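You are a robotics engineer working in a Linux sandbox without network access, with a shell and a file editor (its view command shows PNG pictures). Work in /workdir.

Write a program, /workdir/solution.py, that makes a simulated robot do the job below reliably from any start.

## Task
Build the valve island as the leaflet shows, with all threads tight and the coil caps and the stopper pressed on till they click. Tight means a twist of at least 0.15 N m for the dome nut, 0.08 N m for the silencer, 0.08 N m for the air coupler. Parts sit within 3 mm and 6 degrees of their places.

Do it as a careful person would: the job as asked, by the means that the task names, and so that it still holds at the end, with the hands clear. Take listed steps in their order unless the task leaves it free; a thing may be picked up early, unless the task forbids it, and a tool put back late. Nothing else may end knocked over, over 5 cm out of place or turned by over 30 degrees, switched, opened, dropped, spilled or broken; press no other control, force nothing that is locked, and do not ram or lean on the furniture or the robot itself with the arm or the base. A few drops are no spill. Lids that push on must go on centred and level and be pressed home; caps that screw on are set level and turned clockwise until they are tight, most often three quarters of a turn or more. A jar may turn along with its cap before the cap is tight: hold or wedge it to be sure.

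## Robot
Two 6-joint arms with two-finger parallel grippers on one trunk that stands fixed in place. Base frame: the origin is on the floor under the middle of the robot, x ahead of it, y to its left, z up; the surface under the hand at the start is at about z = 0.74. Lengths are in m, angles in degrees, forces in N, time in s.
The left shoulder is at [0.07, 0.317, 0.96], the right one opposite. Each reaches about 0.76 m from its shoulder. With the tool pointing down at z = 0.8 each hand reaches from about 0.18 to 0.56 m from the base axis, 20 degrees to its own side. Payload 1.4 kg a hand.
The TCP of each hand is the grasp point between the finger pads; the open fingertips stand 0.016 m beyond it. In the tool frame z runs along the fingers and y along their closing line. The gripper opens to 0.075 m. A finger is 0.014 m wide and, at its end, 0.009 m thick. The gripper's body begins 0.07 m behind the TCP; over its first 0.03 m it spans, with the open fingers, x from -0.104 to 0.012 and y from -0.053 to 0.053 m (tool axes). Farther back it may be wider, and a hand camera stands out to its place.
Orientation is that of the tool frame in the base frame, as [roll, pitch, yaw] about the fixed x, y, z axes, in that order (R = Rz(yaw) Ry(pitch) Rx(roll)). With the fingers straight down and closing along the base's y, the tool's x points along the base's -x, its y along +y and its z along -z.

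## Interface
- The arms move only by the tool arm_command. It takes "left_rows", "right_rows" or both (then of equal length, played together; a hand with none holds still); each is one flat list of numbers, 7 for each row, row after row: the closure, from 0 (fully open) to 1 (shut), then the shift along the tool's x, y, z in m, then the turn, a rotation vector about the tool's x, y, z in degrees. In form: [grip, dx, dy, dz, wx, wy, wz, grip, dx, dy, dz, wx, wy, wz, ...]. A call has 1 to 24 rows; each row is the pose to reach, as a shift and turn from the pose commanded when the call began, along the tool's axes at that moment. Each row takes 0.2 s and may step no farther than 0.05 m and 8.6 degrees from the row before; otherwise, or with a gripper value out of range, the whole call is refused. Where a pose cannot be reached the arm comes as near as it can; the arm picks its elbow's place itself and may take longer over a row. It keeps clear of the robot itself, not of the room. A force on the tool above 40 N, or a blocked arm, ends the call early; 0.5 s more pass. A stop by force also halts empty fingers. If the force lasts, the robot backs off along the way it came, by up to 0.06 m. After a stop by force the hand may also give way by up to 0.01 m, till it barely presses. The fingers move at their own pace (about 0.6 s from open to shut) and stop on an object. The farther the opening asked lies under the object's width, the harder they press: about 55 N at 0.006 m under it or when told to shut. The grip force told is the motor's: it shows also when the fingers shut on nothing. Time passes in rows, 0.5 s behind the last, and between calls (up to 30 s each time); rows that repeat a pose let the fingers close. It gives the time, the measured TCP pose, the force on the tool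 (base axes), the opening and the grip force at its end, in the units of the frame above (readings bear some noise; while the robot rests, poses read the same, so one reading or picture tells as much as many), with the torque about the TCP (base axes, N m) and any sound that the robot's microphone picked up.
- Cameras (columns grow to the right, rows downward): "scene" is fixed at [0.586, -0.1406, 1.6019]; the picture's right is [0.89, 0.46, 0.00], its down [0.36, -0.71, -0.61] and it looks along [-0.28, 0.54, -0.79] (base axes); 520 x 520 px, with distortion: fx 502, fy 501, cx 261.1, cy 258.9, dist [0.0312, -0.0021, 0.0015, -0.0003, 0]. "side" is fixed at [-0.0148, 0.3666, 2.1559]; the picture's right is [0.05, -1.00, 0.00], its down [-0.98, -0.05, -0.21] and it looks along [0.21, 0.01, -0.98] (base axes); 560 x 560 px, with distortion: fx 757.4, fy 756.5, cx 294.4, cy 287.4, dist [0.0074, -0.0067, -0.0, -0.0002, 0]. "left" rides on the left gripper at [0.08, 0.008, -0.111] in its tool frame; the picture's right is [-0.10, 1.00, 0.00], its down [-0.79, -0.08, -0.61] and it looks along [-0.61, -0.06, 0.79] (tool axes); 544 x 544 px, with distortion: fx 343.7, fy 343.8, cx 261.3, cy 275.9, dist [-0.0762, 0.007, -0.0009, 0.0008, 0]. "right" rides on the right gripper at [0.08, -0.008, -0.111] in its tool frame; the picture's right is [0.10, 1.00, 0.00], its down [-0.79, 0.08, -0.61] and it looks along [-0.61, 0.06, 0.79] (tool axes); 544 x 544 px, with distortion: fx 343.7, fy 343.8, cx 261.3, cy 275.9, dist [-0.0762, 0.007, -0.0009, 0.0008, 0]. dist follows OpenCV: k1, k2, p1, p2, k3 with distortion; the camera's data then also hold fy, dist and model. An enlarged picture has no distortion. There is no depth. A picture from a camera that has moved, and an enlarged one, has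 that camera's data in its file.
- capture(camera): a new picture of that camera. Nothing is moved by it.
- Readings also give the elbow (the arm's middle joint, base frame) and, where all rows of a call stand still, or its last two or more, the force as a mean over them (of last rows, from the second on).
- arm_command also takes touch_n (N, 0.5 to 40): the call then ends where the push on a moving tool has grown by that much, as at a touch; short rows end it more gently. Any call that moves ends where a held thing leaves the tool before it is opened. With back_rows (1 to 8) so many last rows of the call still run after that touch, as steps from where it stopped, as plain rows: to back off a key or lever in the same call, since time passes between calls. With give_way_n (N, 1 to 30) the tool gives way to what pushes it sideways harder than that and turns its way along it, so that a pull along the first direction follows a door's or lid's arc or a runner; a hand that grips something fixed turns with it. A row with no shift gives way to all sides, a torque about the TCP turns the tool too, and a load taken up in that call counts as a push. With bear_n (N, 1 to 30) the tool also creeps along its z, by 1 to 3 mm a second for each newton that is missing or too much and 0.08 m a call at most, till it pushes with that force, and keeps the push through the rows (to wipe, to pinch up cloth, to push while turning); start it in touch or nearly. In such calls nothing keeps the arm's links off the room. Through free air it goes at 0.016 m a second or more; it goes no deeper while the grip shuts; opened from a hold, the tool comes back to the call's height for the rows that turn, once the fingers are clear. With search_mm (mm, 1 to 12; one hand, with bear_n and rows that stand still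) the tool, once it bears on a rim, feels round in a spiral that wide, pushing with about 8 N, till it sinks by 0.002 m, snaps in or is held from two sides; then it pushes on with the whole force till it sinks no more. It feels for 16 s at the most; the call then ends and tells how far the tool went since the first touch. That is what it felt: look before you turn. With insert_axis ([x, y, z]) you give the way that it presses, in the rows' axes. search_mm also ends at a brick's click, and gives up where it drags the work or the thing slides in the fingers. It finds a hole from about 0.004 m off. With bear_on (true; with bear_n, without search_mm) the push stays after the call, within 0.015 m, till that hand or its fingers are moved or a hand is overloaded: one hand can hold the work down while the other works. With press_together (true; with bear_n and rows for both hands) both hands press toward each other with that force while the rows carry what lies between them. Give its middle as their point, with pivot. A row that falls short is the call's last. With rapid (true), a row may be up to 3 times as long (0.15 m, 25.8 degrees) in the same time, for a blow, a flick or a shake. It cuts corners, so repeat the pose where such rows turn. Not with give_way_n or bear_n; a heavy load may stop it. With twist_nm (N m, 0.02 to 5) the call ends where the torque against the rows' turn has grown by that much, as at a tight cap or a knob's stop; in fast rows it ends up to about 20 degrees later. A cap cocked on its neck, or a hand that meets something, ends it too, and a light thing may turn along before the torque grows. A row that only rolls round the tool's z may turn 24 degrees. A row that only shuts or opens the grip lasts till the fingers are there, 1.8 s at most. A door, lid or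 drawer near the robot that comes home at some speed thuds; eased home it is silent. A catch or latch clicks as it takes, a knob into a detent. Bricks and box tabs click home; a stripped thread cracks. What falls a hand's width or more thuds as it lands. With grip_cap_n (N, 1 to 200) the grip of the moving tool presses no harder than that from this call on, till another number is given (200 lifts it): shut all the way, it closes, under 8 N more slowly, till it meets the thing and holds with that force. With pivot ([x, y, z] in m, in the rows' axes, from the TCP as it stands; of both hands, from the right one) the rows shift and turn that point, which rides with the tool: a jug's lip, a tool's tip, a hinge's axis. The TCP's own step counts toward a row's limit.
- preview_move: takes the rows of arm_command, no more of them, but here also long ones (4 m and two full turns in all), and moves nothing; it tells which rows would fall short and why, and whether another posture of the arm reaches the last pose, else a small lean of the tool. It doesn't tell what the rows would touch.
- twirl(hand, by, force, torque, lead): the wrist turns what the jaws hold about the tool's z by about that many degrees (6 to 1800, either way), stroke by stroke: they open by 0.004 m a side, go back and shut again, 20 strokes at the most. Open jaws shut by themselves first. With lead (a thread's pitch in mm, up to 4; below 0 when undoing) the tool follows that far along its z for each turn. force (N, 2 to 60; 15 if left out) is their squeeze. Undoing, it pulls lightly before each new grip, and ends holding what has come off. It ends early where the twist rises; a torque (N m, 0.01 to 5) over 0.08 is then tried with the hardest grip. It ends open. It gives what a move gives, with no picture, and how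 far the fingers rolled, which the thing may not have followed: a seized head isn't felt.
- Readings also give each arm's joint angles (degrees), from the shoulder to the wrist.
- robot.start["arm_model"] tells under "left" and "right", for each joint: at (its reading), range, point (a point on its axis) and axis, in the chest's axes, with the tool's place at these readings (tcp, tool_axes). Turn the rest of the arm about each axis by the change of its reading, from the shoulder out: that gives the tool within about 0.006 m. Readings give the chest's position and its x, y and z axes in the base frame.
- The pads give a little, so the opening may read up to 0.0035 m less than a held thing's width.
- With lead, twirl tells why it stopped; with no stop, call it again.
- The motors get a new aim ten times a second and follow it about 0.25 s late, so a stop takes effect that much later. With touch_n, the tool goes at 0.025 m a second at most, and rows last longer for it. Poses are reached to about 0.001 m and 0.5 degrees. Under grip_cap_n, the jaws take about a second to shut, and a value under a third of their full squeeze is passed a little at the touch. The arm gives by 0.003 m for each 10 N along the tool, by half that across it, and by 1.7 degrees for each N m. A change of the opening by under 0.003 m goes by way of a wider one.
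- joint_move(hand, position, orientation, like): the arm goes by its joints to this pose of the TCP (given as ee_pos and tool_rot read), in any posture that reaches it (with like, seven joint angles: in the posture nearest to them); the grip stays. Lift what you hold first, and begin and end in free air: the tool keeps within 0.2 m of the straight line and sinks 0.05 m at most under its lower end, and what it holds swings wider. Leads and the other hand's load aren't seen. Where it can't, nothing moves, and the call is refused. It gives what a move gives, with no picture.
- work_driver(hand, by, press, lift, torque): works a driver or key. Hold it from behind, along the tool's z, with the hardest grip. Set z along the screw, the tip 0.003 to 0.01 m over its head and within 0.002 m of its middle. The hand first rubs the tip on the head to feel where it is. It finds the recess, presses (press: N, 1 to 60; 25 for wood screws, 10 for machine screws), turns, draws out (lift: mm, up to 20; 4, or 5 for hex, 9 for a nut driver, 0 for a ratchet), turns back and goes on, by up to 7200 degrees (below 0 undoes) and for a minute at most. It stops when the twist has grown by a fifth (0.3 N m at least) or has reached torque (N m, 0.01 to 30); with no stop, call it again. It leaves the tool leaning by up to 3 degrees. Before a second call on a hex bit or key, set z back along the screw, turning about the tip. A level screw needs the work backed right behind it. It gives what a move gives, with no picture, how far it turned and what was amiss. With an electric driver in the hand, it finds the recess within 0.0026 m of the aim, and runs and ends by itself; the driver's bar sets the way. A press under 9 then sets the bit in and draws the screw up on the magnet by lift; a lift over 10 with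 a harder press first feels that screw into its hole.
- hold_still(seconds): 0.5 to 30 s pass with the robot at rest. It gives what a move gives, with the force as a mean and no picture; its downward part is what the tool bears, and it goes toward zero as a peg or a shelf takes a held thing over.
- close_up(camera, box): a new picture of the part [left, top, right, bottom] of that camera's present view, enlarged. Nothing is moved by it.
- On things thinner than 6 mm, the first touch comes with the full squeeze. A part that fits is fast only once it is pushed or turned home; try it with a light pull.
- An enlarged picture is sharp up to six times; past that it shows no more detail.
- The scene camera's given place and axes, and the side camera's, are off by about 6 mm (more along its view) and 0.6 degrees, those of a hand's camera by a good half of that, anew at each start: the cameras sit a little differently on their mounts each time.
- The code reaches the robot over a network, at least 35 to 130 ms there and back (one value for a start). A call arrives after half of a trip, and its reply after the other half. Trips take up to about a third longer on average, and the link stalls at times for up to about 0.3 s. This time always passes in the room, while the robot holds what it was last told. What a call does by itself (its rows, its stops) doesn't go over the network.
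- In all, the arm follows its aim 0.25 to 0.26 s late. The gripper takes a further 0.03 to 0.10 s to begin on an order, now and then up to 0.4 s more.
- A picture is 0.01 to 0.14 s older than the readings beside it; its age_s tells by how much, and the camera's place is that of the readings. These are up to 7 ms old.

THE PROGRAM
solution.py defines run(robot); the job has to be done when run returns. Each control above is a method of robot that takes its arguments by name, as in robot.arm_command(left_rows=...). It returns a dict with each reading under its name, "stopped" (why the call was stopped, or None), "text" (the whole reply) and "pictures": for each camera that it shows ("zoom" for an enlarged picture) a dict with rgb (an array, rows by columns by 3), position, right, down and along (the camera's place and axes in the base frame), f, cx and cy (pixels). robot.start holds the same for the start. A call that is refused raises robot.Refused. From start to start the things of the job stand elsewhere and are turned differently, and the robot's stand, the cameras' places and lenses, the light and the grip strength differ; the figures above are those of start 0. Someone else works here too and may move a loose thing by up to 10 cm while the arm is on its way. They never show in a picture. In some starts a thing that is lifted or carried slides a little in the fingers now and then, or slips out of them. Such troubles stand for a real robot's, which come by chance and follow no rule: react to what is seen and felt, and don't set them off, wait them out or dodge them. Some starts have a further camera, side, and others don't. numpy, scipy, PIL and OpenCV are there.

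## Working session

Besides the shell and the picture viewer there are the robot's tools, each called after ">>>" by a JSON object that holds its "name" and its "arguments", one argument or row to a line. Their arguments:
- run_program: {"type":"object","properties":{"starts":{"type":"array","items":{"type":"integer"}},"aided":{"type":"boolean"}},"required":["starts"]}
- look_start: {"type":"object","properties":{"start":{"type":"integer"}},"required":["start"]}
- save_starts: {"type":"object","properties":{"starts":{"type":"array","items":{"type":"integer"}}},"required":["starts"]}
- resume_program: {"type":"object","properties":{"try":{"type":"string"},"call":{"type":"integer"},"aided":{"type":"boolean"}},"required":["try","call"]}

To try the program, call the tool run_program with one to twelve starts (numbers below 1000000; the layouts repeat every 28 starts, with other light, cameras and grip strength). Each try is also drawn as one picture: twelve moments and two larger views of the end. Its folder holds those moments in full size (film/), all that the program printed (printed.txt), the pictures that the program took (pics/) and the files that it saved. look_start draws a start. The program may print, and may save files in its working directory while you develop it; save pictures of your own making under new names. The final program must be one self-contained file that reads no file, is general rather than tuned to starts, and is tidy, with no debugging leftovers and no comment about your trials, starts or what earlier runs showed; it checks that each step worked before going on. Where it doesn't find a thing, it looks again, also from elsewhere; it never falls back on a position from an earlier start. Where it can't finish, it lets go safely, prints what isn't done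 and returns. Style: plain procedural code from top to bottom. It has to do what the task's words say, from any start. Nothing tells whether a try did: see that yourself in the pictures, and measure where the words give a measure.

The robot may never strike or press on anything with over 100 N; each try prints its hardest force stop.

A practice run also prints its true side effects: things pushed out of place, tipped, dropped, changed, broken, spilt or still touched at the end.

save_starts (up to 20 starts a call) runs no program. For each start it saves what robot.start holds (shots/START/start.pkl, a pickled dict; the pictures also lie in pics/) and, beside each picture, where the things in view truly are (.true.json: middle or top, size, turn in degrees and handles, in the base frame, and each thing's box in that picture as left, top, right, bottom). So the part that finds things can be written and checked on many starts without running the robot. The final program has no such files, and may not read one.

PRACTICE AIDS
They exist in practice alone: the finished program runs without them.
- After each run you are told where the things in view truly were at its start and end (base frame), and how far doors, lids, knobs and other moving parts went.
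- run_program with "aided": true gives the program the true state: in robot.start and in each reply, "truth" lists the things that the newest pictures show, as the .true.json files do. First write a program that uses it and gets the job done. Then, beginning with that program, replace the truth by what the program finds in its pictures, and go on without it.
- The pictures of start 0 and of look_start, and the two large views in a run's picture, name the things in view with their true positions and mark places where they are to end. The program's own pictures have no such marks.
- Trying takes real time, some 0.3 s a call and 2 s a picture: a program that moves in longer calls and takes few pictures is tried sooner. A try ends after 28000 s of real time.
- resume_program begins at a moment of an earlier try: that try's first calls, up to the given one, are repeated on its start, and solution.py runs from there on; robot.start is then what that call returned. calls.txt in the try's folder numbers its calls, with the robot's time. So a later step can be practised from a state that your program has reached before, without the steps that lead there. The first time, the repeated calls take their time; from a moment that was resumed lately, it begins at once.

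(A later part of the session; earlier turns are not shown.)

```bash
cd /workdir; cat src/e_calibration.py src/i_routes.py
```

```text
# ---------------------------------------------------------------- where the arms and the work truly are
#
# One Kalman filter holds the errors of both arms and their cameras, the manifold's place,
# and the pose of the one part being handled (in the base frame, or in the tool's once it is held).

OFFSET, FLEX, SLACK, MOUNT, DRIFT, JITTER = (slice(k, k + 6) for k in range(0, 36, 6))
STAND = slice(36, 39)
ARM_STATE = {"left": slice(0, 39), "right": slice(39, 78)}
MANIFOLD, PART = slice(78, 81), slice(81, 87)
DRIFT_SIZE = np.array([0.08, 0.08, 0.1, 0.15, 0.15, 0.15]) * DEG
JITTER_SIZE = 0.045 * DEG
ARM_DOUBT = np.r_[np.full(6, 2.2 * DEG), np.array([0.01, 0.1, 0.15, 0.6, 0.6, 0.01]) * DEG, np.full(6, 0.05 * DEG),
                  np.full(3, 2.5 * MM), np.full(3, 0.35 * DEG), DRIFT_SIZE, np.full(6, JITTER_SIZE), np.array([1, 1, 2.5]) * MM]
ARM_USUAL = np.r_[np.zeros(12), np.array([0.1, 0.08, 0.05, 0.05, 0.08, 0.08]) * DEG, np.zeros(21)]


def camera_mount(hand):
    """The camera's nominal pose in the tool frame."""
    side = SIDE[hand]
    R = np.array([[-0.0974 * side, -0.7869, -0.6094], [0.9952, -0.077 * side, -0.0597 * side], [0, -0.6123, 0.7906]])
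    u, _, vt = np.linalg.svd(R)
    return pose(u @ vt, [0.0804, 0.0078 * side, -0.1114])


def joint_error(x, hand, q, lean):
    """True joint angles less those read; lean tells which way each joint last turned."""
    own = x[ARM_STATE[hand]]
    return own[OFFSET] + own[FLEX] * weight_torque(q) - own[SLACK] * lean + own[DRIFT] + own[JITTER]


def tool_pose(cell, hand, x=None, q=None):
    x, arm = cell.x if x is None else x, cell.arms[hand]
    q = arm.q if q is None else q
    return moved(forward(hand, q + joint_error(x, hand, q, arm.lean)), x[ARM_STATE[hand]][STAND])


def camera_in_tool(cell, hand, x=None):
    return cell.arms[hand].mount @ shift((cell.x if x is None else x)[ARM_STATE[hand]][MOUNT])


def camera_pose(cell, hand, x=None):
    return tool_pose(cell, hand, x) @ camera_in_tool(cell, hand, x)


def manifold_pose(cell, x=None):
    dx, dy, angle = (cell.x if x is None else x)[MANIFOLD]
    return cell.manifold_start @ pose(turn(2, angle), [dx, dy, 0])


def part_pose(cell, x=None):
    x = cell.x if x is None else x
    T = cell.part_start @ shift(x[PART])
    return T if cell.holder is None else tool_pose(cell, cell.holder, x) @ T


def joints_for(cell, hand, T, lean=0.0):
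    """The joint readings at which the tool truly stands at T (one pose or many)."""
    T = T.copy()
    T[..., :3, 3] -= cell.x[ARM_STATE[hand]][STAND]
    true = backward(hand, T)
    x = cell.x.copy()
    x[ARM_STATE[hand]][JITTER] = 0
    q = true - joint_error(x, hand, true, lean)
    q = true - joint_error(x, hand, q, lean)
    q[..., 2] = np.where(true[..., 2] > 14 * DEG, q[..., 2], 0)
    return q


def restart(cell, where, covariance):
    cell.x[where] = 0
    cell.P[where, :] = cell.P[:, where] = 0
    cell.P[where, where] = covariance


def set_manifold(cell, T, doubt):
    cell.manifold_start = pose(turn(2, np.arctan2(T[1, 0], T[0, 0])), [T[0, 3], T[1, 3], TABLE])
    restart(cell, MANIFOLD, np.diag([doubt, doubt, doubt / 0.15]) ** 2)


def loosen_manifold(cell, doubt):
    cell.P[MANIFOLD, MANIFOLD] += np.diag([doubt, doubt, doubt / 0.1]) ** 2


def set_part(cell, T, doubt):
    """Starts to follow a part that is not held; doubt is given along and about the base axes."""
    to_own = np.kron(np.eye(2), T[:3, :3].T)
    cell.part_start, cell.holder = T, None
    restart(cell, PART, to_own @ np.diag(doubt) ** 2 @ to_own.T)


def reframe_part(cell, holder):
    """Hands the followed part over to a hand's frame, or back to the base frame."""
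    def in_new_frame(x):
        return part_pose(cell, x) if holder is None else inverse(tool_pose(cell, holder, x)) @ part_pose(cell, x)
    start = in_new_frame(cell.x)
    change = np.eye(len(cell.x))
    change[PART] = slope(lambda x: unshift(inverse(start) @ in_new_frame(x)), cell.x)
    cell.P = change @ cell.P @ change.T
    cell.part_start, cell.holder = start, holder
    cell.x[PART] = 0


def loosen_part(cell, frame, doubt):
    """Admits that the part may have moved by about doubt along and about the axes of a frame, given in the base frame."""
    own = inverse(part_pose(cell)) @ frame
    A = slope(lambda x: unshift(own @ shift(x) @ inverse(own)), np.zeros(6)) * doubt
    cell.P[PART, PART] += A @ A.T


def age_calibration(cell, hand, travel):
    """After a move the errors that belong to one posture fade, and new ones come."""
    first = ARM_STATE[hand].start
    for where, keep, size in ((DRIFT, np.exp(-travel / (50 * DEG)), DRIFT_SIZE), (JITTER, np.exp(-travel / (0.3 * DEG)), np.full(6, JITTER_SIZE))):
        k = np.arange(where.start, where.stop) + first
        cell.x[k] *= keep
        cell.P[k, :] *= keep
        cell.P[:, k] *= keep
        cell.P[k, k] += size ** 2 * (1 - keep ** 2)


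def learn(cell, misfit, H, pull=0.0, limit=np.inf):
    """Corrects the filter so that misfit(x) comes near zero, weighted by H, unless that strains it beyond limit."""
    x = cell.x
    for attempt in range(2):
        A = slope(misfit, x)
        gain = np.linalg.inv(np.eye(len(H)) + H @ A @ cell.P @ A.T)
        gap = misfit(x) + A @ (cell.x - x)
        x = cell.x + cell.P @ A.T @ gain @ (pull - H @ gap)
    strain = gap @ gain @ H @ gap
    if strain < limit:
        P = cell.P - cell.P @ A.T @ gain @ H @ A @ cell.P
        cell.x, cell.P = x, (P + P.T) / 2
    return strain


def doubt_of(cell, place):
    """Covariance of a pose that depends on the filter's state, in that pose's own frame."""
    back = inverse(place(cell.x))
    A = slope(lambda x: unshift(back @ place(x)), cell.x)
    return A @ cell.P @ A.T


def learn_fit(cell, place, fit, limit=np.inf):
    """Takes in an edge fit; place(x) is the pose in the camera's frame that the filter expects."""
    middle = fit.edges.points.mean(0)
    size = np.sqrt((norm(fit.edges.points - middle) ** 2).mean())
    ray = middle - inverse(fit.pose)[:3, 3]
    floor = np.diag(np.r_[np.full(3, 0.1 * MM), np.full(3, 0.15 * MM / size + 0.05 * DEG)]) ** 2
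    floor[:3, :3] += np.outer(ray, ray) * (0.1 * MM / size) ** 2
    about = slope(lambda x: unshift(pose(p=middle) @ shift(x) @ pose(p=-middle)), np.zeros(6))
    soften = np.linalg.inv(np.eye(6) + fit.H @ about @ floor @ about.T)
    back = inverse(fit.pose)
    return learn(cell, lambda x: unshift(back @ place(x)), soften @ fit.H, soften @ fit.pull, limit)


# ---------------------------------------------------------------- keeping clear of things

FIXED_COLUMNS = np.array([[0.0415, 0, 1, 0, 0.1265, 0.434, 0, 0.868, 0.795], [-0.04, 0, 1, 0, 0, 0, 0.05, 2.5, 0]])
FOLDED = np.array([0, -5, 102, 72, 0, 0]) * DEG
PARKED = 95 * DEG


def hand_balls(opening):
    """Balls (x, y, z, radius) in the tool frame that hold the fingers, the gripper's body, the camera and the wrist."""
    balls = []
    for z, x0, thick, n in ((16, -7, 5, 4), (11, -9, 6.5, 4), (5, -12, 8, 4), (-2, -16, 9, 4), (-10, -25, 10, 5),
                            (-19, -36, 12.5, 5), (-30, -52, 16, 5), (-44, -95, 21, 7), (-58, -95, 24, 7)):
        balls += [(x, side * (opening / 2 / MM + y), z, 0.07 * (16 - z))
                  for x in np.linspace(x0, 7, n) for y in (0.3 * thick, thick) for side in (-1, 1)]
    balls += [(x, y, -76, 12) for x in np.linspace(-98, 6, 6) for y in np.linspace(-47, 47, 6)]
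    balls += [(x, y, -130, 21) for x in (72, 88) for y in (-10, 10)] + [(x, 0, -150, 16) for x in (20, 45)]
    balls += [(-44, 0, z, 52) for z in (-125, -170, -215)]
    return np.array(balls) * MM


def arm_balls(hand, q):
    """Middles and radii of coarse balls that hold a whole arm."""
    T, _, (base, lift, elbow, wrist, _, _) = linkage(hand, q)
    k = np.linspace(0, 1, 7)[:, None]
    hand_points = apply(T, np.array([[-44, 0, -170], [-44, 0, -120], [-44, 25, -70], [-44, -25, -70], [-15, 25, -20], [-15, -25, -20], [70, 0, -135]]) * MM)
    return (np.vstack([base - 0.06 * UP, lift + (elbow - lift) * k, elbow + (wrist - elbow) * k, hand_points]),
            np.r_[np.full(15, 0.055), 0.06, 0.06, 0.065, 0.065, 0.04, 0.04, 0.035])


def obstacles(cell, without=()):
    return np.vstack([FIXED_COLUMNS] + [columns_of(t) for t in cell.things if all(t is not other for other in without)])


def clearance(columns, poses, balls):
    """The narrowest gap between the balls and the columns at each tool pose; gaps over 3 cm are not told apart."""
    gaps = np.full(len(poses), 0.03)
    for first in range(0, len(poses), 64):
        some = poses[first:first + 64]
        points = (balls[:, :3] @ some[:, :3, :3].transpose(0, 2, 1) + some[:, None, :3, 3]).astype(np.float32)
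        low = points[..., 2] - balls[:, 3]
        x, y = points[..., 0], points[..., 1]
        for column in columns:
            reach = norm(column[4:6]) + column[6] + 0.03 + balls[:, 3]
            i, j = np.nonzero((low < column[7] + 0.03) & (abs(x - column[0]) < reach) & (abs(y - column[1]) < reach))
            if len(i):
                np.minimum.at(gaps, first + i, gap_to(column[None], points[i, j]) - balls[j, 3])
    return gaps


def above_table(poses, balls):
    return (poses[:, 2, :3] @ balls[:, :3].T - balls[:, 3]).min(1) + poses[:, 2, 3] - TABLE


def room_in_joints(q):
    """How far postures are from the nearest joint limit."""
    return np.minimum(q - LOWEST, HIGHEST - q).min(-1)


def clear_of_itself(hand, postures):
    """Whether the hand keeps the distance from the platform, the shoulder and the upper arm that the robot insists on."""
    balls = hand_balls(0.04)
    balls = balls[balls[:, 0] < 0.06]
    clear = np.ones(len(postures), bool)
    for k, q in enumerate(postures):
        T, _, (base, lift, elbow, *_) = linkage(hand, q)
        if min(T[0, 3], T[0, 3] - 0.2 * T[0, 2]) < 0.33:
            points, own = apply(T, balls[:, :3]), np.vstack([np.linspace(base - 0.1 * UP, base, 4), np.linspace(lift, elbow, 8)])
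            gaps = np.minimum(gap_to(FIXED_COLUMNS, points) - 0.01, (norm(points[:, None] - own) - np.repeat([0.082, 0.07], [4, 8])).min(1))
            clear[k] = (gaps > balls[:, 3]).all()
    return clear


def gaps_along(cell, hand, postures, columns):
    """The narrowest gap of the hand, its load and the forearm at each of some postures."""
    arm = cell.arms[hand]
    balls = np.vstack([hand_balls(max(arm.width, arm.opening)), np.c_[arm.load, np.zeros(len(arm.load))]])
    poses = np.array([tool_pose(cell, hand, q=q) for q in postures])
    gaps = np.minimum(clearance(columns, poses, balls), above_table(poses, balls))
    forearms = np.array([arm_balls(hand, q)[0][8:15] for q in postures])
    gaps = np.minimum(gaps, gap_to(columns[columns[:, 7] > 0.85], forearms).min(1) - 0.055)
    return np.where(clear_of_itself(hand, postures), gaps, np.minimum(gaps, 0))


def raised(cell, hand, q, height):
    """The posture with the tool lifted to a height, and drawn in as far as that needs."""
    T = tool_pose(cell, hand, q=q)
    inward = (shoulder(hand) - T[:3, 3]) * [1, 1, 0]
    trials = joints_for(cell, hand, np.array([moved(T, UP * max(height - T[2, 3], 0) + inward * k) for k in np.arange(0, 0.4, 0.02)]))
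    good = np.flatnonzero(room_in_joints(trials) > 0)
    return trials[good[0]] if len(good) else q


def route(cell, hand, goal, without=()):
    """Joint readings, row by row, on a short way to a posture that keeps clear of things."""
    arm, columns = cell.arms[hand], obstacles(cell, without)
    wanted = 0.022 if arm.calibrated else 0.03
    ends = gaps_along(cell, hand, [arm.q, goal], columns) - 3 * MM
    lifts = [[raised(cell, hand, q, height) for q in (arm.q, goal)] for height in (0.83, 0.87, 0.92, 0.98)]
    folded = [FOLDED + q * [1, 0, 0, 0, 0, 1] for q in (arm.q, goal)]
    choices = [[], *lifts[:3], [lifts[1][0], (folded[0] + folded[1]) / 2, lifts[1][1]], lifts[3],
               [lifts[2][0], *folded, lifts[2][1]], [lifts[3][0], *folded, lifts[3][1]]]
    best, widest = None, -np.inf
    for stops in choices:
        stops = [arm.q, *stops, goal]
        rows = [q for a, b in zip(stops, stops[1:]) if norm(b - a) > 0.1 * DEG for q in swing(hand, a, b)] or [goal]
        fine = np.array([a + (b - a) * k for a, b in zip([arm.q] + rows, rows) for k in (0.5, 1)])
        places = np.array([forward(hand, q)[:3, 3] for q in [arm.q, *fine]])
        leeway = np.minimum(ends[0] + 0.3 * norm((places[1:] - places[0])[:, :2]), ends[1] + 0.3 * norm((places[1:] - places[-1])[:, :2]))
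        margin = (gaps_along(cell, hand, fine, columns) - np.minimum(leeway, wanted)).min()
        if margin > widest:
            best, widest = rows, margin
        if margin >= -1e-6:
            break
    return best


def park(cell, hand):
    """Folds an arm away to its own side."""
    goal = FOLDED + [SIDE[hand] * PARKED, 0, 0, 0, 0, 0]
    if abs(cell.arms[hand].q - goal).max() > 8 * DEG:
        drive(cell, hand, [row(q) for q in route(cell, hand, goal)])


def travel(cell, hand, goal, opening=None, without=(), ending=()):
    """Takes an arm to a posture and on through some more, after moving the other arm out of the way."""
    park(cell, "left" if hand == "right" else "right")
    *postures, before, last = [cell.arms[hand].q, *route(cell, hand, goal, without)]
    postures = [*postures, before, *[before + (last - before) * k for k in (0.55, 0.85, 1)], *ending][1:]
    return drive(cell, hand, [row(q, opening) for q in postures + postures[-1:]])


def viewpoints(cell, hand, target, distances, count, random):
    """Safe postures from which a hand's camera sees a point above its fingers, each with the direction of the view."""
    arm = cell.arms[hand]
    heading = np.arctan2(*(target - shoulder(hand))[1::-1])
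    to_tool = inverse(camera_in_tool(cell, hand))
    poses = []
    for _ in range(count):
        R = turn(2, heading + random.uniform(-1.9, 1.9)) @ turn(1, random.uniform(-0.6, 0.5)) @ turn(0, random.uniform(-0.4, 0.4)) @ FINGERS_DOWN
        ray = np.array([random.uniform(-0.15, 0.15), random.uniform(-0.36, -0.2), 1])
        sight = apply(inverse(to_tool), ray / norm(ray) * random.uniform(*distances))
        poses.append(pose(R, target - R @ sight))
    poses = np.array(poses)
    q = joints_for(cell, hand, poses)
    rays = target - (poses @ inverse(to_tool))[:, :3, 3]
    rays /= norm(rays)[:, None]
    balls = hand_balls(FULL_OPENING) + [0, 0, 0, 0 if arm.calibrated else 0.03]
    good = (room_in_joints(q) > 8 * DEG) & (rays[:, 2] < -0.62) & (above_table(poses, balls) > 0.04)
    good[good] = clearance(obstacles(cell), poses[good], balls) > 0.025
    good &= (q[:, 1] > -15 * DEG) & (q[:, 0] * SIDE[hand] > -70 * DEG)
    good[good] = clear_of_itself(hand, q[good])
    return q[good], rays[good]


# ---------------------------------------------------------------- getting to know the place

def calibrate(cell, hand):
    """Looks at the manifold from several postures and at the fingertips, till the arm's errors are known."""
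    arm, random = cell.arms[hand], np.random.default_rng(1)
    visited, found = [], 0
    for attempt in range(9):
        target = apply(manifold_pose(cell), np.array([0, 0, PLATE * MM]))
        q, rays = viewpoints(cell, hand, target, (0.2, 0.32) if found else (0.3, 0.36), 1500, random)
        if not len(q):
            continue
        if found:
            novelty = np.min([norm((q - other) * [1.5, 1, 1, 1, 1, 0.5]) for other in visited], 0)
            goal = q[(novelty - 0.15 * norm(q - arm.q)).argmax()]
        else:
            goal = q[(rays[:, 2] + 0.2 * norm(q[:, 4:]) + 0.3 * attempt * random.random(len(q))).argmin()]
        travel(cell, hand, goal, 0.075 if attempt % 2 else 0.06)
        visited.append(goal)
        if attempt < 3:
            measure_fingers(cell, hand)
        found += measure_manifold(cell, shoot(cell, hand)) is not None
        arm.calibrated = found >= 3
        if found == 6:
            return True
    return arm.calibrated


def get_bearings(cell):
    """Finds the manifold and the leaflet, calibrates both arms and the scene camera, and gives the scene's view."""
    for hand in SIDE:
        park(cell, hand)
    view = scene_view(cell, table_places(pose(p=TABLE * UP), (0.12, 0.9), (-0.75, 0.9)))
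    work = find_manifold(view, np.array([0.4, 0.1, TABLE]), 0.42, 0.5 * DEG)
    seen = inverse(view.pose) @ work.pose
    set_manifold(cell, work.pose, 7 * MM)
    cell.things = [work]
    refresh(cell)
    view.pose, cell.bench = work.pose @ inverse(seen), bench_of(work.pose)
    leaflet = find_leaflet(view, cell.things)
    cell.things.append(leaflet)
    beside = inverse(work.pose) @ leaflet.pose
    for hand in sorted(SIDE, key=lambda hand: SIDE[hand] * work.pose[1, 3]):
        calibrate(cell, hand)
    learn(cell, lambda x, now=cell.x[MANIFOLD].copy(): x[MANIFOLD] - now, np.eye(3) / (0.05 * MM) ** 2)
    view.pose = cell.lenses["scene"].pose = work.pose @ inverse(seen)
    cell.bench, leaflet.pose = bench_of(work.pose), work.pose @ beside
    return view


def take_stock(cell, view):
    """Drops the loose things that a view should show and does not, and adds those that it shows anew."""
    for thing in [t for t in cell.things if t.seat is None and t.kind != "leaflet" and in_front(view, t)]:
        rating, T = rate(view, thing, others_than(cell, thing), 3 * MM)
        if rating.seen > 0.45 and not convincing(rating):
            cell.things = others_than(cell, thing)
    cell.things += discover(view, cell.things, cell.bench)


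def survey(cell):
    """Folds both arms away and finds the loose things anew with the scene camera."""
    for hand in SIDE:
        park(cell, hand)
    take_stock(cell, scene_view(cell, table_places(cell.bench, (-0.62, 0.62), (-0.2, 0.42))))


def new_cell(robot):
    start = robot.start
    lenses = {name: view_of(start["pictures"][name]) for name in ("scene", "left", "right")}
    for lens in lenses.values():
        lens.tables = []
    size = PART.stop
    cell = Record(robot=robot, arms={hand: new_arm(hand, start) for hand in SIDE}, lenses=lenses, clock=0.0, sounds="",
                  things=[], work=MODELS["manifold"], failures=[], handled=None,
                  x=np.zeros(size), P=np.zeros((size, size)), manifold_start=np.eye(4), part_start=np.eye(4), holder=None)
    for where in ARM_STATE.values():
        cell.x[where], cell.P[where, where] = ARM_USUAL, np.diag(ARM_DOUBT) ** 2
    return cell
```

```bash
cd /workdir; cat src/j_grasps.py src/k_handling.py src/l_mounting.py src/n_job.py
```

```text
# ---------------------------------------------------------------- choosing grasps
#
# A part goes to its seat in one grasp where that suits both ends. Otherwise it is taken
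# in any way that works, and set down upright on a free spot from which a good grasp is open.

TIP = 16 * MM
HOVER = 35 * MM
TIP_CORNERS = np.array([[x, y, TIP] for x in (-6 * MM, 6 * MM) for y in (-0.5, 0.5)])
RELAY_COST = 3.5


def site(point, line, width, floor, force=30, cost=0.0):
    """Where a part is gripped: the point, the closing line's angle about z, the width, the tips' lowest height."""
    return Record(point=np.array(point) * MM, line=line * DEG, width=width * MM, floor=floor * MM, force=force, cost=cost)


SITES = {
    "gasket": [site((0, 0, 1.5), 90, 48, 0, 20), site((0, 0, 1.5), 0, 24, 0, 20, 1.0)],
    "valve": [site((0, 3, 21), 0, 22, 10)],
    "bar": [site((0, 0, 4), 90, 16, 1, 40)],
    "nut": [site((0, 0, 5.5), 90, 10, 3.5)],
    "coil": [site((0, 0, 18), 0, 22, 9)],
    "cap": [site((0, 0, 7), 0, 18, 2.5)],
    "silencer": [site((0, 0, 11), 90, 17, 9)],
    "coupler": [site((0, 0, 31), 0, 21.8, 20)],
    "stopper": [site((0, 0, 19), 0, 15, 12.5)],
}
SPARE_SITES = {
    "gasket": [site((0, y, 1.5), 0, 24, 0, 20, 0.5) for y in (-16, 16)],
    "valve": [site((0, y, 23), 0, 22, 12, 50, 1.0) for y in (-16, 17)] + [site((0, 37, 40), line, 8.7, 33, 50, 2.5) for line in range(0, 180, 30)],
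    "bar": [site((x, 0, 4), 90, 16, 1, 55, abs(x) / 30) for x in (-50, -25, 25, 50)],
    "silencer": [site((0, 0, 25), 0, 15, 17, cost=1.0)],
    "coil": [site((0, 6, 18), 90, 36, 9, cost=0.5), site((0, 18, 15), 0, 18.8, 7, cost=1.5)],
}
TILT_COST = {"gasket": 4, "valve": 1, "bar": 3, "nut": 6, "coil": 1, "cap": 2, "silencer": 6, "coupler": 6, "stopper": 2}


def grasp_at(place, flip, tilt, lean=0.0, skew=0.0):
    """The tool's pose in the part's frame: tilted about the closing line, and leaning or skewed away from square."""
    R = turn(2, place.line + (flip - 0.5) * np.pi + skew) @ turn(0, lean) @ turn(1, -tilt) @ FINGERS_DOWN
    G = pose(R, place.point - R[:, 2] * (7 + 7 * abs(tilt)) * MM)
    lowest = apply(G, TIP_CORNERS * [1, place.width + 8 * MM, 1])[:, 2].min()
    return moved(G, UP * max(place.floor - lowest, 0))


def grasps_for(kind, rough):
    """The ways to hold a part; the rough ones serve only to move it on the table."""
    flips = (0, 1) if MODELS[kind].symmetry == 1 else (0,)
    tilts = [-38, -30, -22, -12, 0, 12, 25, 35, 44, 51, 57, 63] if rough else [-22, -12, 0, 12, 25, 35]
    twists = [(lean, skew) for lean in (0, -12, 12, -24, 24) for skew in (0, -14, 14, -26, 26)] if rough else [(0, 0)]
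    grasps = []
    for place, flip, tilt in itertools.product(SITES[kind] + SPARE_SITES.get(kind, []) * rough, flips, np.array(tilts) * DEG):
        square = grasp_at(place, flip, tilt)
        for lean, skew in np.array(twists) * DEG:
            if (skew == 0 or MODELS[kind].symmetry in (1, 2)) and (lean == 0 or kind != "gasket") and abs(lean) * place.width < 10 * MM:
                cost = place.cost + (1.5 if rough else TILT_COST[kind]) * abs(tilt) + 14 * abs(lean) + 9 * abs(skew)
                grasps.append(Record(site=place, held=square, taken=grasp_at(place, flip, tilt, lean, skew), cost=cost,
                                     opening=place.width + (abs(lean) + abs(skew)) * 22 * MM))
    return grasps


GRASPS = {(kind, rough): grasps_for(kind, rough) for kind in SITES for rough in (False, True)}


def copies(repeats):
    """The turns about z under which a part stays the same."""
    return np.array([pose(turn(2, angle)) for angle in np.arange(repeats or 24) * 2 * np.pi / (repeats or 24)])


def backed_off(poses, distance):
    """Tool poses drawn back from a part: straight up, or along the fingers where they point down toward the robot."""
    back = -poses[..., :3, 2]
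    near = (poses[..., 0, 3] < 0.21) & (abs(poses[..., 1, 3]) < 0.48) & (back[..., 0] > 0)
    poses = poses.copy()
    poses[..., :3, 3] += distance * np.where(near[..., None], back, UP)
    return poses


def pose_costs(cell, hand, poses, opening, columns):
    """How awkward each tool pose is, along with the way to it; infinite where it cannot be had."""
    balls = hand_balls(opening)
    q, above = joints_for(cell, hand, poses), joints_for(cell, hand, backed_off(poses, HOVER))
    room = np.minimum(room_in_joints(q), room_in_joints(above))
    good = np.flatnonzero((room > 0) & (q[:, 0] * SIDE[hand] > -80 * DEG) & (above_table(poses, balls * [1, 1, 1, 0]) > -3 * MM))
    gaps = np.minimum(clearance(columns, poses[good], balls), above_table(poses[good], balls[balls[:, 2] < -0.015]) + 2 * MM)
    near = (gaps > -1.5 * MM) & (poses[good, 0, 3] < 0.36)
    gaps[near] -= ~(clear_of_itself(hand, q[good[near]]) & clear_of_itself(hand, above[good[near]]))
    costs = np.full(len(poses), np.inf)
    costs[good] = (np.where(gaps > -1.5 * MM, 3 * np.exp(-gaps / (3 * MM)), np.inf) + 3 * np.exp(-room[good] / (8 * DEG))
                   + 0.15 * q[good, 5] ** 2)
    return costs


def grasp_costs(cell, hand, grasps, poses, margin, columns, taking=False):
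    """The cost of the hand's pose for each grasp (rows) with the part at each pose (columns)."""
    tools = poses @ np.array([grasp.taken if taking else grasp.held for grasp in grasps])[:, None]
    openings = np.round([(grasp.opening if taking else grasp.site.width) / (2 * MM) for grasp in grasps]) * 2 * MM
    costs = np.empty(tools.shape[:2])
    for opening in np.unique(openings):
        some = openings == opening
        costs[some] = pose_costs(cell, hand, tools[some].reshape(-1, 4, 4), opening + 2 * margin, columns).reshape(some.sum(), -1)
    return costs


def seating_costs(cell, hand, seat, columns):
    """The cost of each good grasp at a seat, and the part's best pose there in the manifold's frame."""
    grasps = GRASPS[seat.kind, False]
    poses = seat.pose @ copies(ROUND if seat.kind in THREADED else MODELS[seat.kind].symmetry)
    costs = grasp_costs(cell, hand, grasps, manifold_pose(cell) @ poses, 2.5 * MM, columns)
    if seat.kind in THREADED:
        costs = np.mean([np.roll(costs, k, 1) for k in range(5)], 0)
    return costs.min(1) + [grasp.cost for grasp in grasps], poses[costs.argmin(1)]


def taking_costs(cell, hand, thing, grasps, columns):
    """The cost of each grasp where a part now is, and which of its like poses that refers to."""
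    poses = thing.pose @ copies(MODELS[thing.kind].symmetry)
    costs = grasp_costs(cell, hand, grasps, poses, 5 * MM, columns, True)
    costs += 0.3 * norm(joints_for(cell, hand, poses @ np.array([grasp.taken for grasp in grasps])[:, None]) - cell.arms[hand].q)
    return costs.min(1), poses[costs.argmin(1)]


def working_hands(cell):
    return [hand for hand, arm in cell.arms.items() if arm.calibrated]


def plan_direct(cell, thing, seat):
    """The best single grasp from a part's place to its seat."""
    columns, grasps = obstacles(cell, [thing]), GRASPS[thing.kind, False]
    plans = []
    for hand in working_hands(cell):
        there, starts = taking_costs(cell, hand, thing, grasps, columns)
        back, goals = seating_costs(cell, hand, seat, columns)
        k = (there + back).argmin()
        plans.append(Record(cost=there[k] + back[k], hand=hand, thing=thing, grasp=grasps[k], start=starts[k], seat=goals[k], spot=None))
    return min(plans, key=lambda plan: plan.cost)


def free_spots(cell, thing, columns):
    """A few places on the table, well apart, with room round them and within easy reach."""
    places = table_places(cell.bench, (-0.42, 0.42), (-0.08, 0.24), 0.015)
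    reach = np.array([norm((places - shoulder(hand))[:, :2]) for hand in working_hands(cell)])
    merits = np.minimum(gap_to(columns, places + [0, 0, 2 * MM]), 0.08) - 0.25 * abs(reach - 0.38).min(0)
    merits += 0.015 * (reach.max(0) < 0.5) - (places[:, 0] < 0.25)
    spots = []
    for k in np.argsort(-merits)[:500]:
        if len(spots) < 9 and all(norm(places[k] - spot) > 0.07 for spot in spots):
            spots.append(places[k])
    return spots


def body_balls(kind):
    """Points all over a part's outline, as balls without size."""
    solids = MODELS[kind].solids
    points = [np.linspace(a, b, int(norm(b - a) / (8 * MM)) + 2)[1:] for s in solids for ring in (s.a, s.b)
              for a, b in zip(ring[::1 + len(ring) // 8], np.roll(ring[::1 + len(ring) // 8], 1, 0))]
    return np.c_[np.vstack(points), np.zeros(sum(map(len, points)))]


def plan_relay(cell, thing, seat):
    """The best way to set a part down on a spot from which it can go to its seat."""
    columns, kind = obstacles(cell, [thing]), thing.kind
    good, rough = GRASPS[kind, False], GRASPS[kind, True]
    spots = free_spots(cell, thing, columns)
    attitudes = [np.eye(4)] + [resting(MODELS[kind], thing.pose[2, :3])] * int(thing.pose[2, 2] < 0.7)
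    poses = np.array([pose(turn(2, yaw), spot) @ T for T in attitudes for spot in spots for yaw in np.arange(12) * 30 * DEG])
    onward = np.min([(grasp_costs(cell, hand, good, poses[:12 * len(spots)], 5 * MM, columns)
                      + seating_costs(cell, hand, seat, columns)[0][:, None]).min(0) for hand in working_hands(cell)], 0)
    repeats = MODELS[kind].symmetry or 12
    onward = np.tile(onward.reshape(-1, repeats, 12 // repeats).min(1), repeats).ravel()
    onward = np.r_[np.minimum(onward, 30), np.full(len(poses) - len(onward), 40)]
    gaps = clearance(columns, poses, body_balls(kind))
    onward += np.where(gaps > 8 * MM, 3 * np.exp(-gaps / (8 * MM)), np.inf)
    best = Record(cost=np.inf)
    for hand in working_hands(cell):
        there, starts = taking_costs(cell, hand, thing, rough, columns)
        there += [grasp.cost for grasp in rough]
        order = [k for k in np.argsort(there) if there[k] < np.inf]
        order = list({id(rough[k].held): k for k in order[::-1]}.values())
        for k in sorted(order, key=lambda k: there[k])[:14]:
            costs = there[k] + grasp_costs(cell, hand, [rough[k]], poses, 4 * MM, columns)[0] + onward
            costs += 2 * norm(poses[:, :3, 3] - thing.pose[:3, 3]) + RELAY_COST
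            if costs.min() < best.cost:
                best = Record(cost=costs.min(), hand=hand, thing=thing, grasp=rough[k], start=starts[k], seat=None, spot=poses[costs.argmin()])
    return best


def plan_move(cell, things, seat):
    """The cheapest next move that brings one of some like parts to a seat or nearer to it, or None."""
    best = min((plan_direct(cell, thing, seat) for thing in things), key=lambda plan: plan.cost)
    if best.cost > RELAY_COST + 2:
        best = min([best] + [plan_relay(cell, thing, seat) for thing in things], key=lambda plan: plan.cost)
    return best if best.cost < np.inf else None


# ---------------------------------------------------------------- taking and putting down

LEAST_RATE = 0.05 * DEG / MM


def glide(cell, hand, poses, opening=None, last=4 * MM):
    """Moves the tool through true poses on straight lines, slowing down toward the last one."""
    postures, start = [], tool_pose(cell, hand)
    for end in poses:
        gap = unshift(inverse(start) @ end)
        postures += straight(cell, hand, start, end, paced(norm(gap[:3]) + 0.2 * norm(gap[3:]), 8 * MM, 0.03, last if end is poses[-1] else 0.02))
        start = end
    return drive(cell, hand, [row(q, opening) for q in postures + postures[-1:]])


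def run_in(cell, hand, goal, heights):
    """Joint readings at some distances before a pose, on a straight way along which no joint stands still.

    A joint that keeps turning one way keeps its friction, so the error seen at one stop holds for the next.
    """
    J = jacobian(hand, joints_for(cell, hand, goal))
    way = (goal - backed_off(goal, 1.0))[:3, 3]
    rates = np.linalg.solve(J, np.r_[way, 0, 0, 0])
    rates[[0, 2, 5]] = np.array([1, np.sign(rates[2]), -1]) * np.maximum(abs(rates[[0, 2, 5]]) * [0, 1, 0], LEAST_RATE)
    rates[[1, 3, 4]] = np.linalg.solve(J[:3, [1, 3, 4]], way - J[:3, [0, 2, 5]] @ rates[[0, 2, 5]])
    turning = J[3:] @ rates
    poses = [backed_off(goal, h) for h in heights]
    poses = np.array([pose(shift([0, 0, 0, *-turning * max(h, 0)])[:3, :3] @ T[:3, :3], T[:3, 3]) for h, T in zip(heights, poses)])
    return joints_for(cell, hand, poses, np.sign(rates))


def arrive(cell, hand, goal, height, opening=None, without=()):
    """Travels to the stop at a height before a pose."""
    first, *rest = run_in(cell, hand, goal, height + np.array([16, 8, 3, 0]) * MM)
    return travel(cell, hand, first, opening, without, rest)


def close_in(cell, hand, goal, height, free=True):
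    """Goes on toward a pose till a height before it, taking up any error on the way."""
    arm = cell.arms[hand]
    now = norm((tool_pose(cell, hand) - goal)[:3, 3])
    k = paced(max(now - height, MM), 6 * MM, 10 * MM, 3 * MM)
    first, *rest = run_in(cell, hand, goal, [now, *now + (height - now) * k])
    taken_up = np.minimum(k * max(1, (now - height) / max(now - 2 * MM, MM)), 1)
    postures = [q + (arm.q - first) * (1 - share) for q, share in zip(rest, taken_up)]
    return drive(cell, hand, [row(q) for q in postures + postures[-1:]], free)


def bear_down(cell, hand, goal, force):
    """Lowers the tool slowly to a pose, and presses down there."""
    start = tool_pose(cell, hand)
    postures = straight(cell, hand, start, goal, paced(norm((goal - start)[:3, 3]), 3 * MM, 4 * MM, 3 * MM))
    push = np.r_[-force * UP, 0, 0, 0]
    return drive(cell, hand, [row(q) for q in postures] + [row(postures[-1], push=push * k) for k in (0.5, 1, 1)], free=False)


def work_fingers(cell, hand, opening, force=None):
    """Opens or shuts the fingers where they are; shut, they press with the force."""
    options = {} if force is None else {"grip_cap_n": float(force)}
    rows = [float(np.clip(1 - opening / FULL_OPENING, 0, 1)), 0, 0, 0, 0, 0, 0]
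    take_readings(cell, cell.robot.arm_command(**{hand + "_rows": rows}, **options))
    cell.arms[hand].opening = opening


def others_than(cell, thing):
    return [other for other in cell.things if other is not thing]


def measure_part(cell, view, thing):
    """Finds the followed part in a view."""
    fit = measure(cell, view, MODELS[thing.kind], lambda x: part_pose(cell, x), others_than(cell, thing))
    thing.pose = part_pose(cell)
    return fit


def look_at_part(cell, hand, thing, margin):
    thing.pose = part_pose(cell)
    view = shoot(cell, hand, middle_of(thing), MODELS[thing.kind].radius + margin)
    return view, measure_part(cell, view, thing)


def follow(cell, thing):
    """Has the filter follow a loose part from its last known place."""
    spin = min(3 * MM / MODELS[thing.kind].radius, 0.3)
    level = abs(apply(thing.pose, MODELS[thing.kind].corners)[:, 2].min() - TABLE) < 1.5 * MM and not crowded(thing, cell.things)
    set_part(cell, thing.pose, [4 * MM, 4 * MM, 0.3 * MM, 0.005, 0.005, spin] if level else [4 * MM, 4 * MM, 2.5 * MM, 0.07, 0.07, spin])


def note_grip(cell, hand, place):
    """Tells the filter that the fingers have drawn the part to their middle and squared it."""
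    reframe_part(cell, hand)
    frame = pose(tool_pose(cell, hand)[:3, :3], apply(part_pose(cell), place.point))
    loosen_part(cell, frame, [0.7 * MM, 3 * MM, 0.4 * MM, 4 * DEG, 1 * DEG, 10 * DEG])
    line = turn(2, place.line)[:, 0]

    def misfit(x):
        held = cell.part_start @ shift(x[PART])
        return np.array([apply(held, place.point)[1], held[0, :3] @ line, held[2, :3] @ line])
    learn(cell, misfit, np.diag(np.array([0.3 * MM, 0.7 * DEG, 0.5 * DEG]) ** -2.0))


def held_pose(cell):
    return cell.part_start @ shift(cell.x[PART])


def take(cell, plan):
    """Looks at a part from above it, grips it and lifts it; tells whether it is in the hand."""
    hand, thing, grasp = plan.hand, plan.thing, plan.grasp
    arm = cell.arms[hand]
    thing.pose = plan.start
    arrive(cell, hand, thing.pose @ grasp.taken, HOVER, min(grasp.opening + 12 * MM, FULL_OPENING))
    follow(cell, thing)
    if look_at_part(cell, hand, thing, 0.018)[1] is None:
        return False
    close_in(cell, hand, thing.pose @ grasp.taken, 12 * MM)
    look_at_part(cell, hand, thing, 0.01)
    close_in(cell, hand, thing.pose @ grasp.taken, 0 if grasp.site.floor else -3 * MM, bool(grasp.site.floor))
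    work_fingers(cell, hand, 0, grasp.site.force)
    note_grip(cell, hand, grasp.site)
    glide(cell, hand, [backed_off(tool_pose(cell, hand), HOVER)], last=0.015)
    arm.load = apply(held_pose(cell), body_balls(thing.kind)[:, :3])
    return abs(arm.width - grasp.site.width) < 4 * MM and look_at_part(cell, hand, thing, 0.006)[1] is not None


def let_go(cell, hand, thing, width):
    """Opens the fingers a little and draws them up."""
    reframe_part(cell, None)
    thing.pose = part_pose(cell)
    work_fingers(cell, hand, min(width + 8 * MM, FULL_OPENING))
    cell.arms[hand].load = np.zeros((0, 3))
    glide(cell, hand, [backed_off(tool_pose(cell, hand), HOVER)], last=0.015)


def set_down(cell, plan):
    """Puts the held part on a spot of the table."""
    hand, goal = plan.hand, plan.spot @ inverse(held_pose(cell))
    arrive(cell, hand, goal, 20 * MM, without=[plan.thing])
    close_in(cell, hand, goal, -2 * MM, False)
    let_go(cell, hand, plan.thing, plan.grasp.site.width)
    plan.thing.pose = plan.spot


def over_seat(cell, plan, height):
    """The tool's pose that holds the part at a height over its seat."""
    return moved(manifold_pose(cell) @ plan.seat, UP * height) @ inverse(held_pose(cell))


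def seat_error(cell, plan):
    """How the held part lies off its seat, along and about the manifold's axes."""
    work = manifold_pose(cell)
    return unshift(pose(p=-plan.seat[:3, 3]) @ inverse(work) @ part_pose(cell) @ inverse(pose(plan.seat[:3, :3])))


# ---------------------------------------------------------------- screwing

STROKE_STEP = 10 * DEG
TURNING_SITES = {"nut": SITES["nut"][0], "silencer": site((0, 0, 28), 90, 14.6, 21), "coupler": site((0, 0, 34), 90, 21.8, 26)}


def free_turns(cell, hand, thing, start, opening, way):
    """How far a hand can turn about a part from a tool pose; way is 1 for anticlockwise and -1 for clockwise."""
    poses = np.array([spun(start, way * k * STROKE_STEP, thing.pose[:3, 3]) for k in range(25)])
    balls = hand_balls(opening)
    q = joints_for(cell, hand, poses)
    gaps = clearance(obstacles(cell, [thing]), poses, balls[balls[:, 2] < 0.012])
    blocked = (gaps < 1.5 * MM) | (room_in_joints(q) < 4 * DEG) | ~clear_of_itself(hand, q) | (abs(q - q[0]).max(1) > 1.4 * np.arange(25) * STROKE_STEP + 0.1)
    return np.append(blocked[1:], True).argmax() * STROKE_STEP


def turn_about(cell, hand, start, centre, angle, pace=7 * DEG, push=0.0, **options):
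    """Turns the tool from a pose about the vertical through centre, and takes up its offset from that pose on the way."""
    n = int(abs(angle) / pace) + 1
    poses = np.array([spun(start, angle * k / n, centre) for k in range(n + 1)])
    lean = np.clip(np.diff(joints_for(cell, hand, poses), axis=0) / PRESLIDING, -1, 1)
    postures = list(joints_for(cell, hand, poses[1:], lean))
    return drive(cell, hand, [row(q, push=np.r_[-push * UP, 0, 0, 0]) for q in postures + postures[-1:]], not push, **options)


# ---------------------------------------------------------------- the leaflet

def step(kind, places, height, entry):
    """Parts of one kind: their poses on the manifold, and how far above them they meet their pins, studs or holes."""
    return [Record(kind=kind, pose=pose(p=np.array([x, y, height]) * MM), entry=entry * MM) for x, y in places]


STEPS = [step("gasket", [(x, -12) for x in STATIONS], PLATE, 12),
         step("valve", [(x, -12) for x in STATIONS], PLATE + 3, 9),
         step("bar", [(0, -12)], 57, 15),
         step("nut", STUDS, 65, 7),
         step("coil", [(x, 25) for x in STATIONS], 39, 36),
         step("cap", [(x, 25) for x in STATIONS], 65, 10),
         step("silencer", VENTS, PLATE - 6, 6),
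         step("coupler", [AIR_IN], PLATE - 6, 6),
         step("stopper", [FITTING], 26.5, 11)]
```

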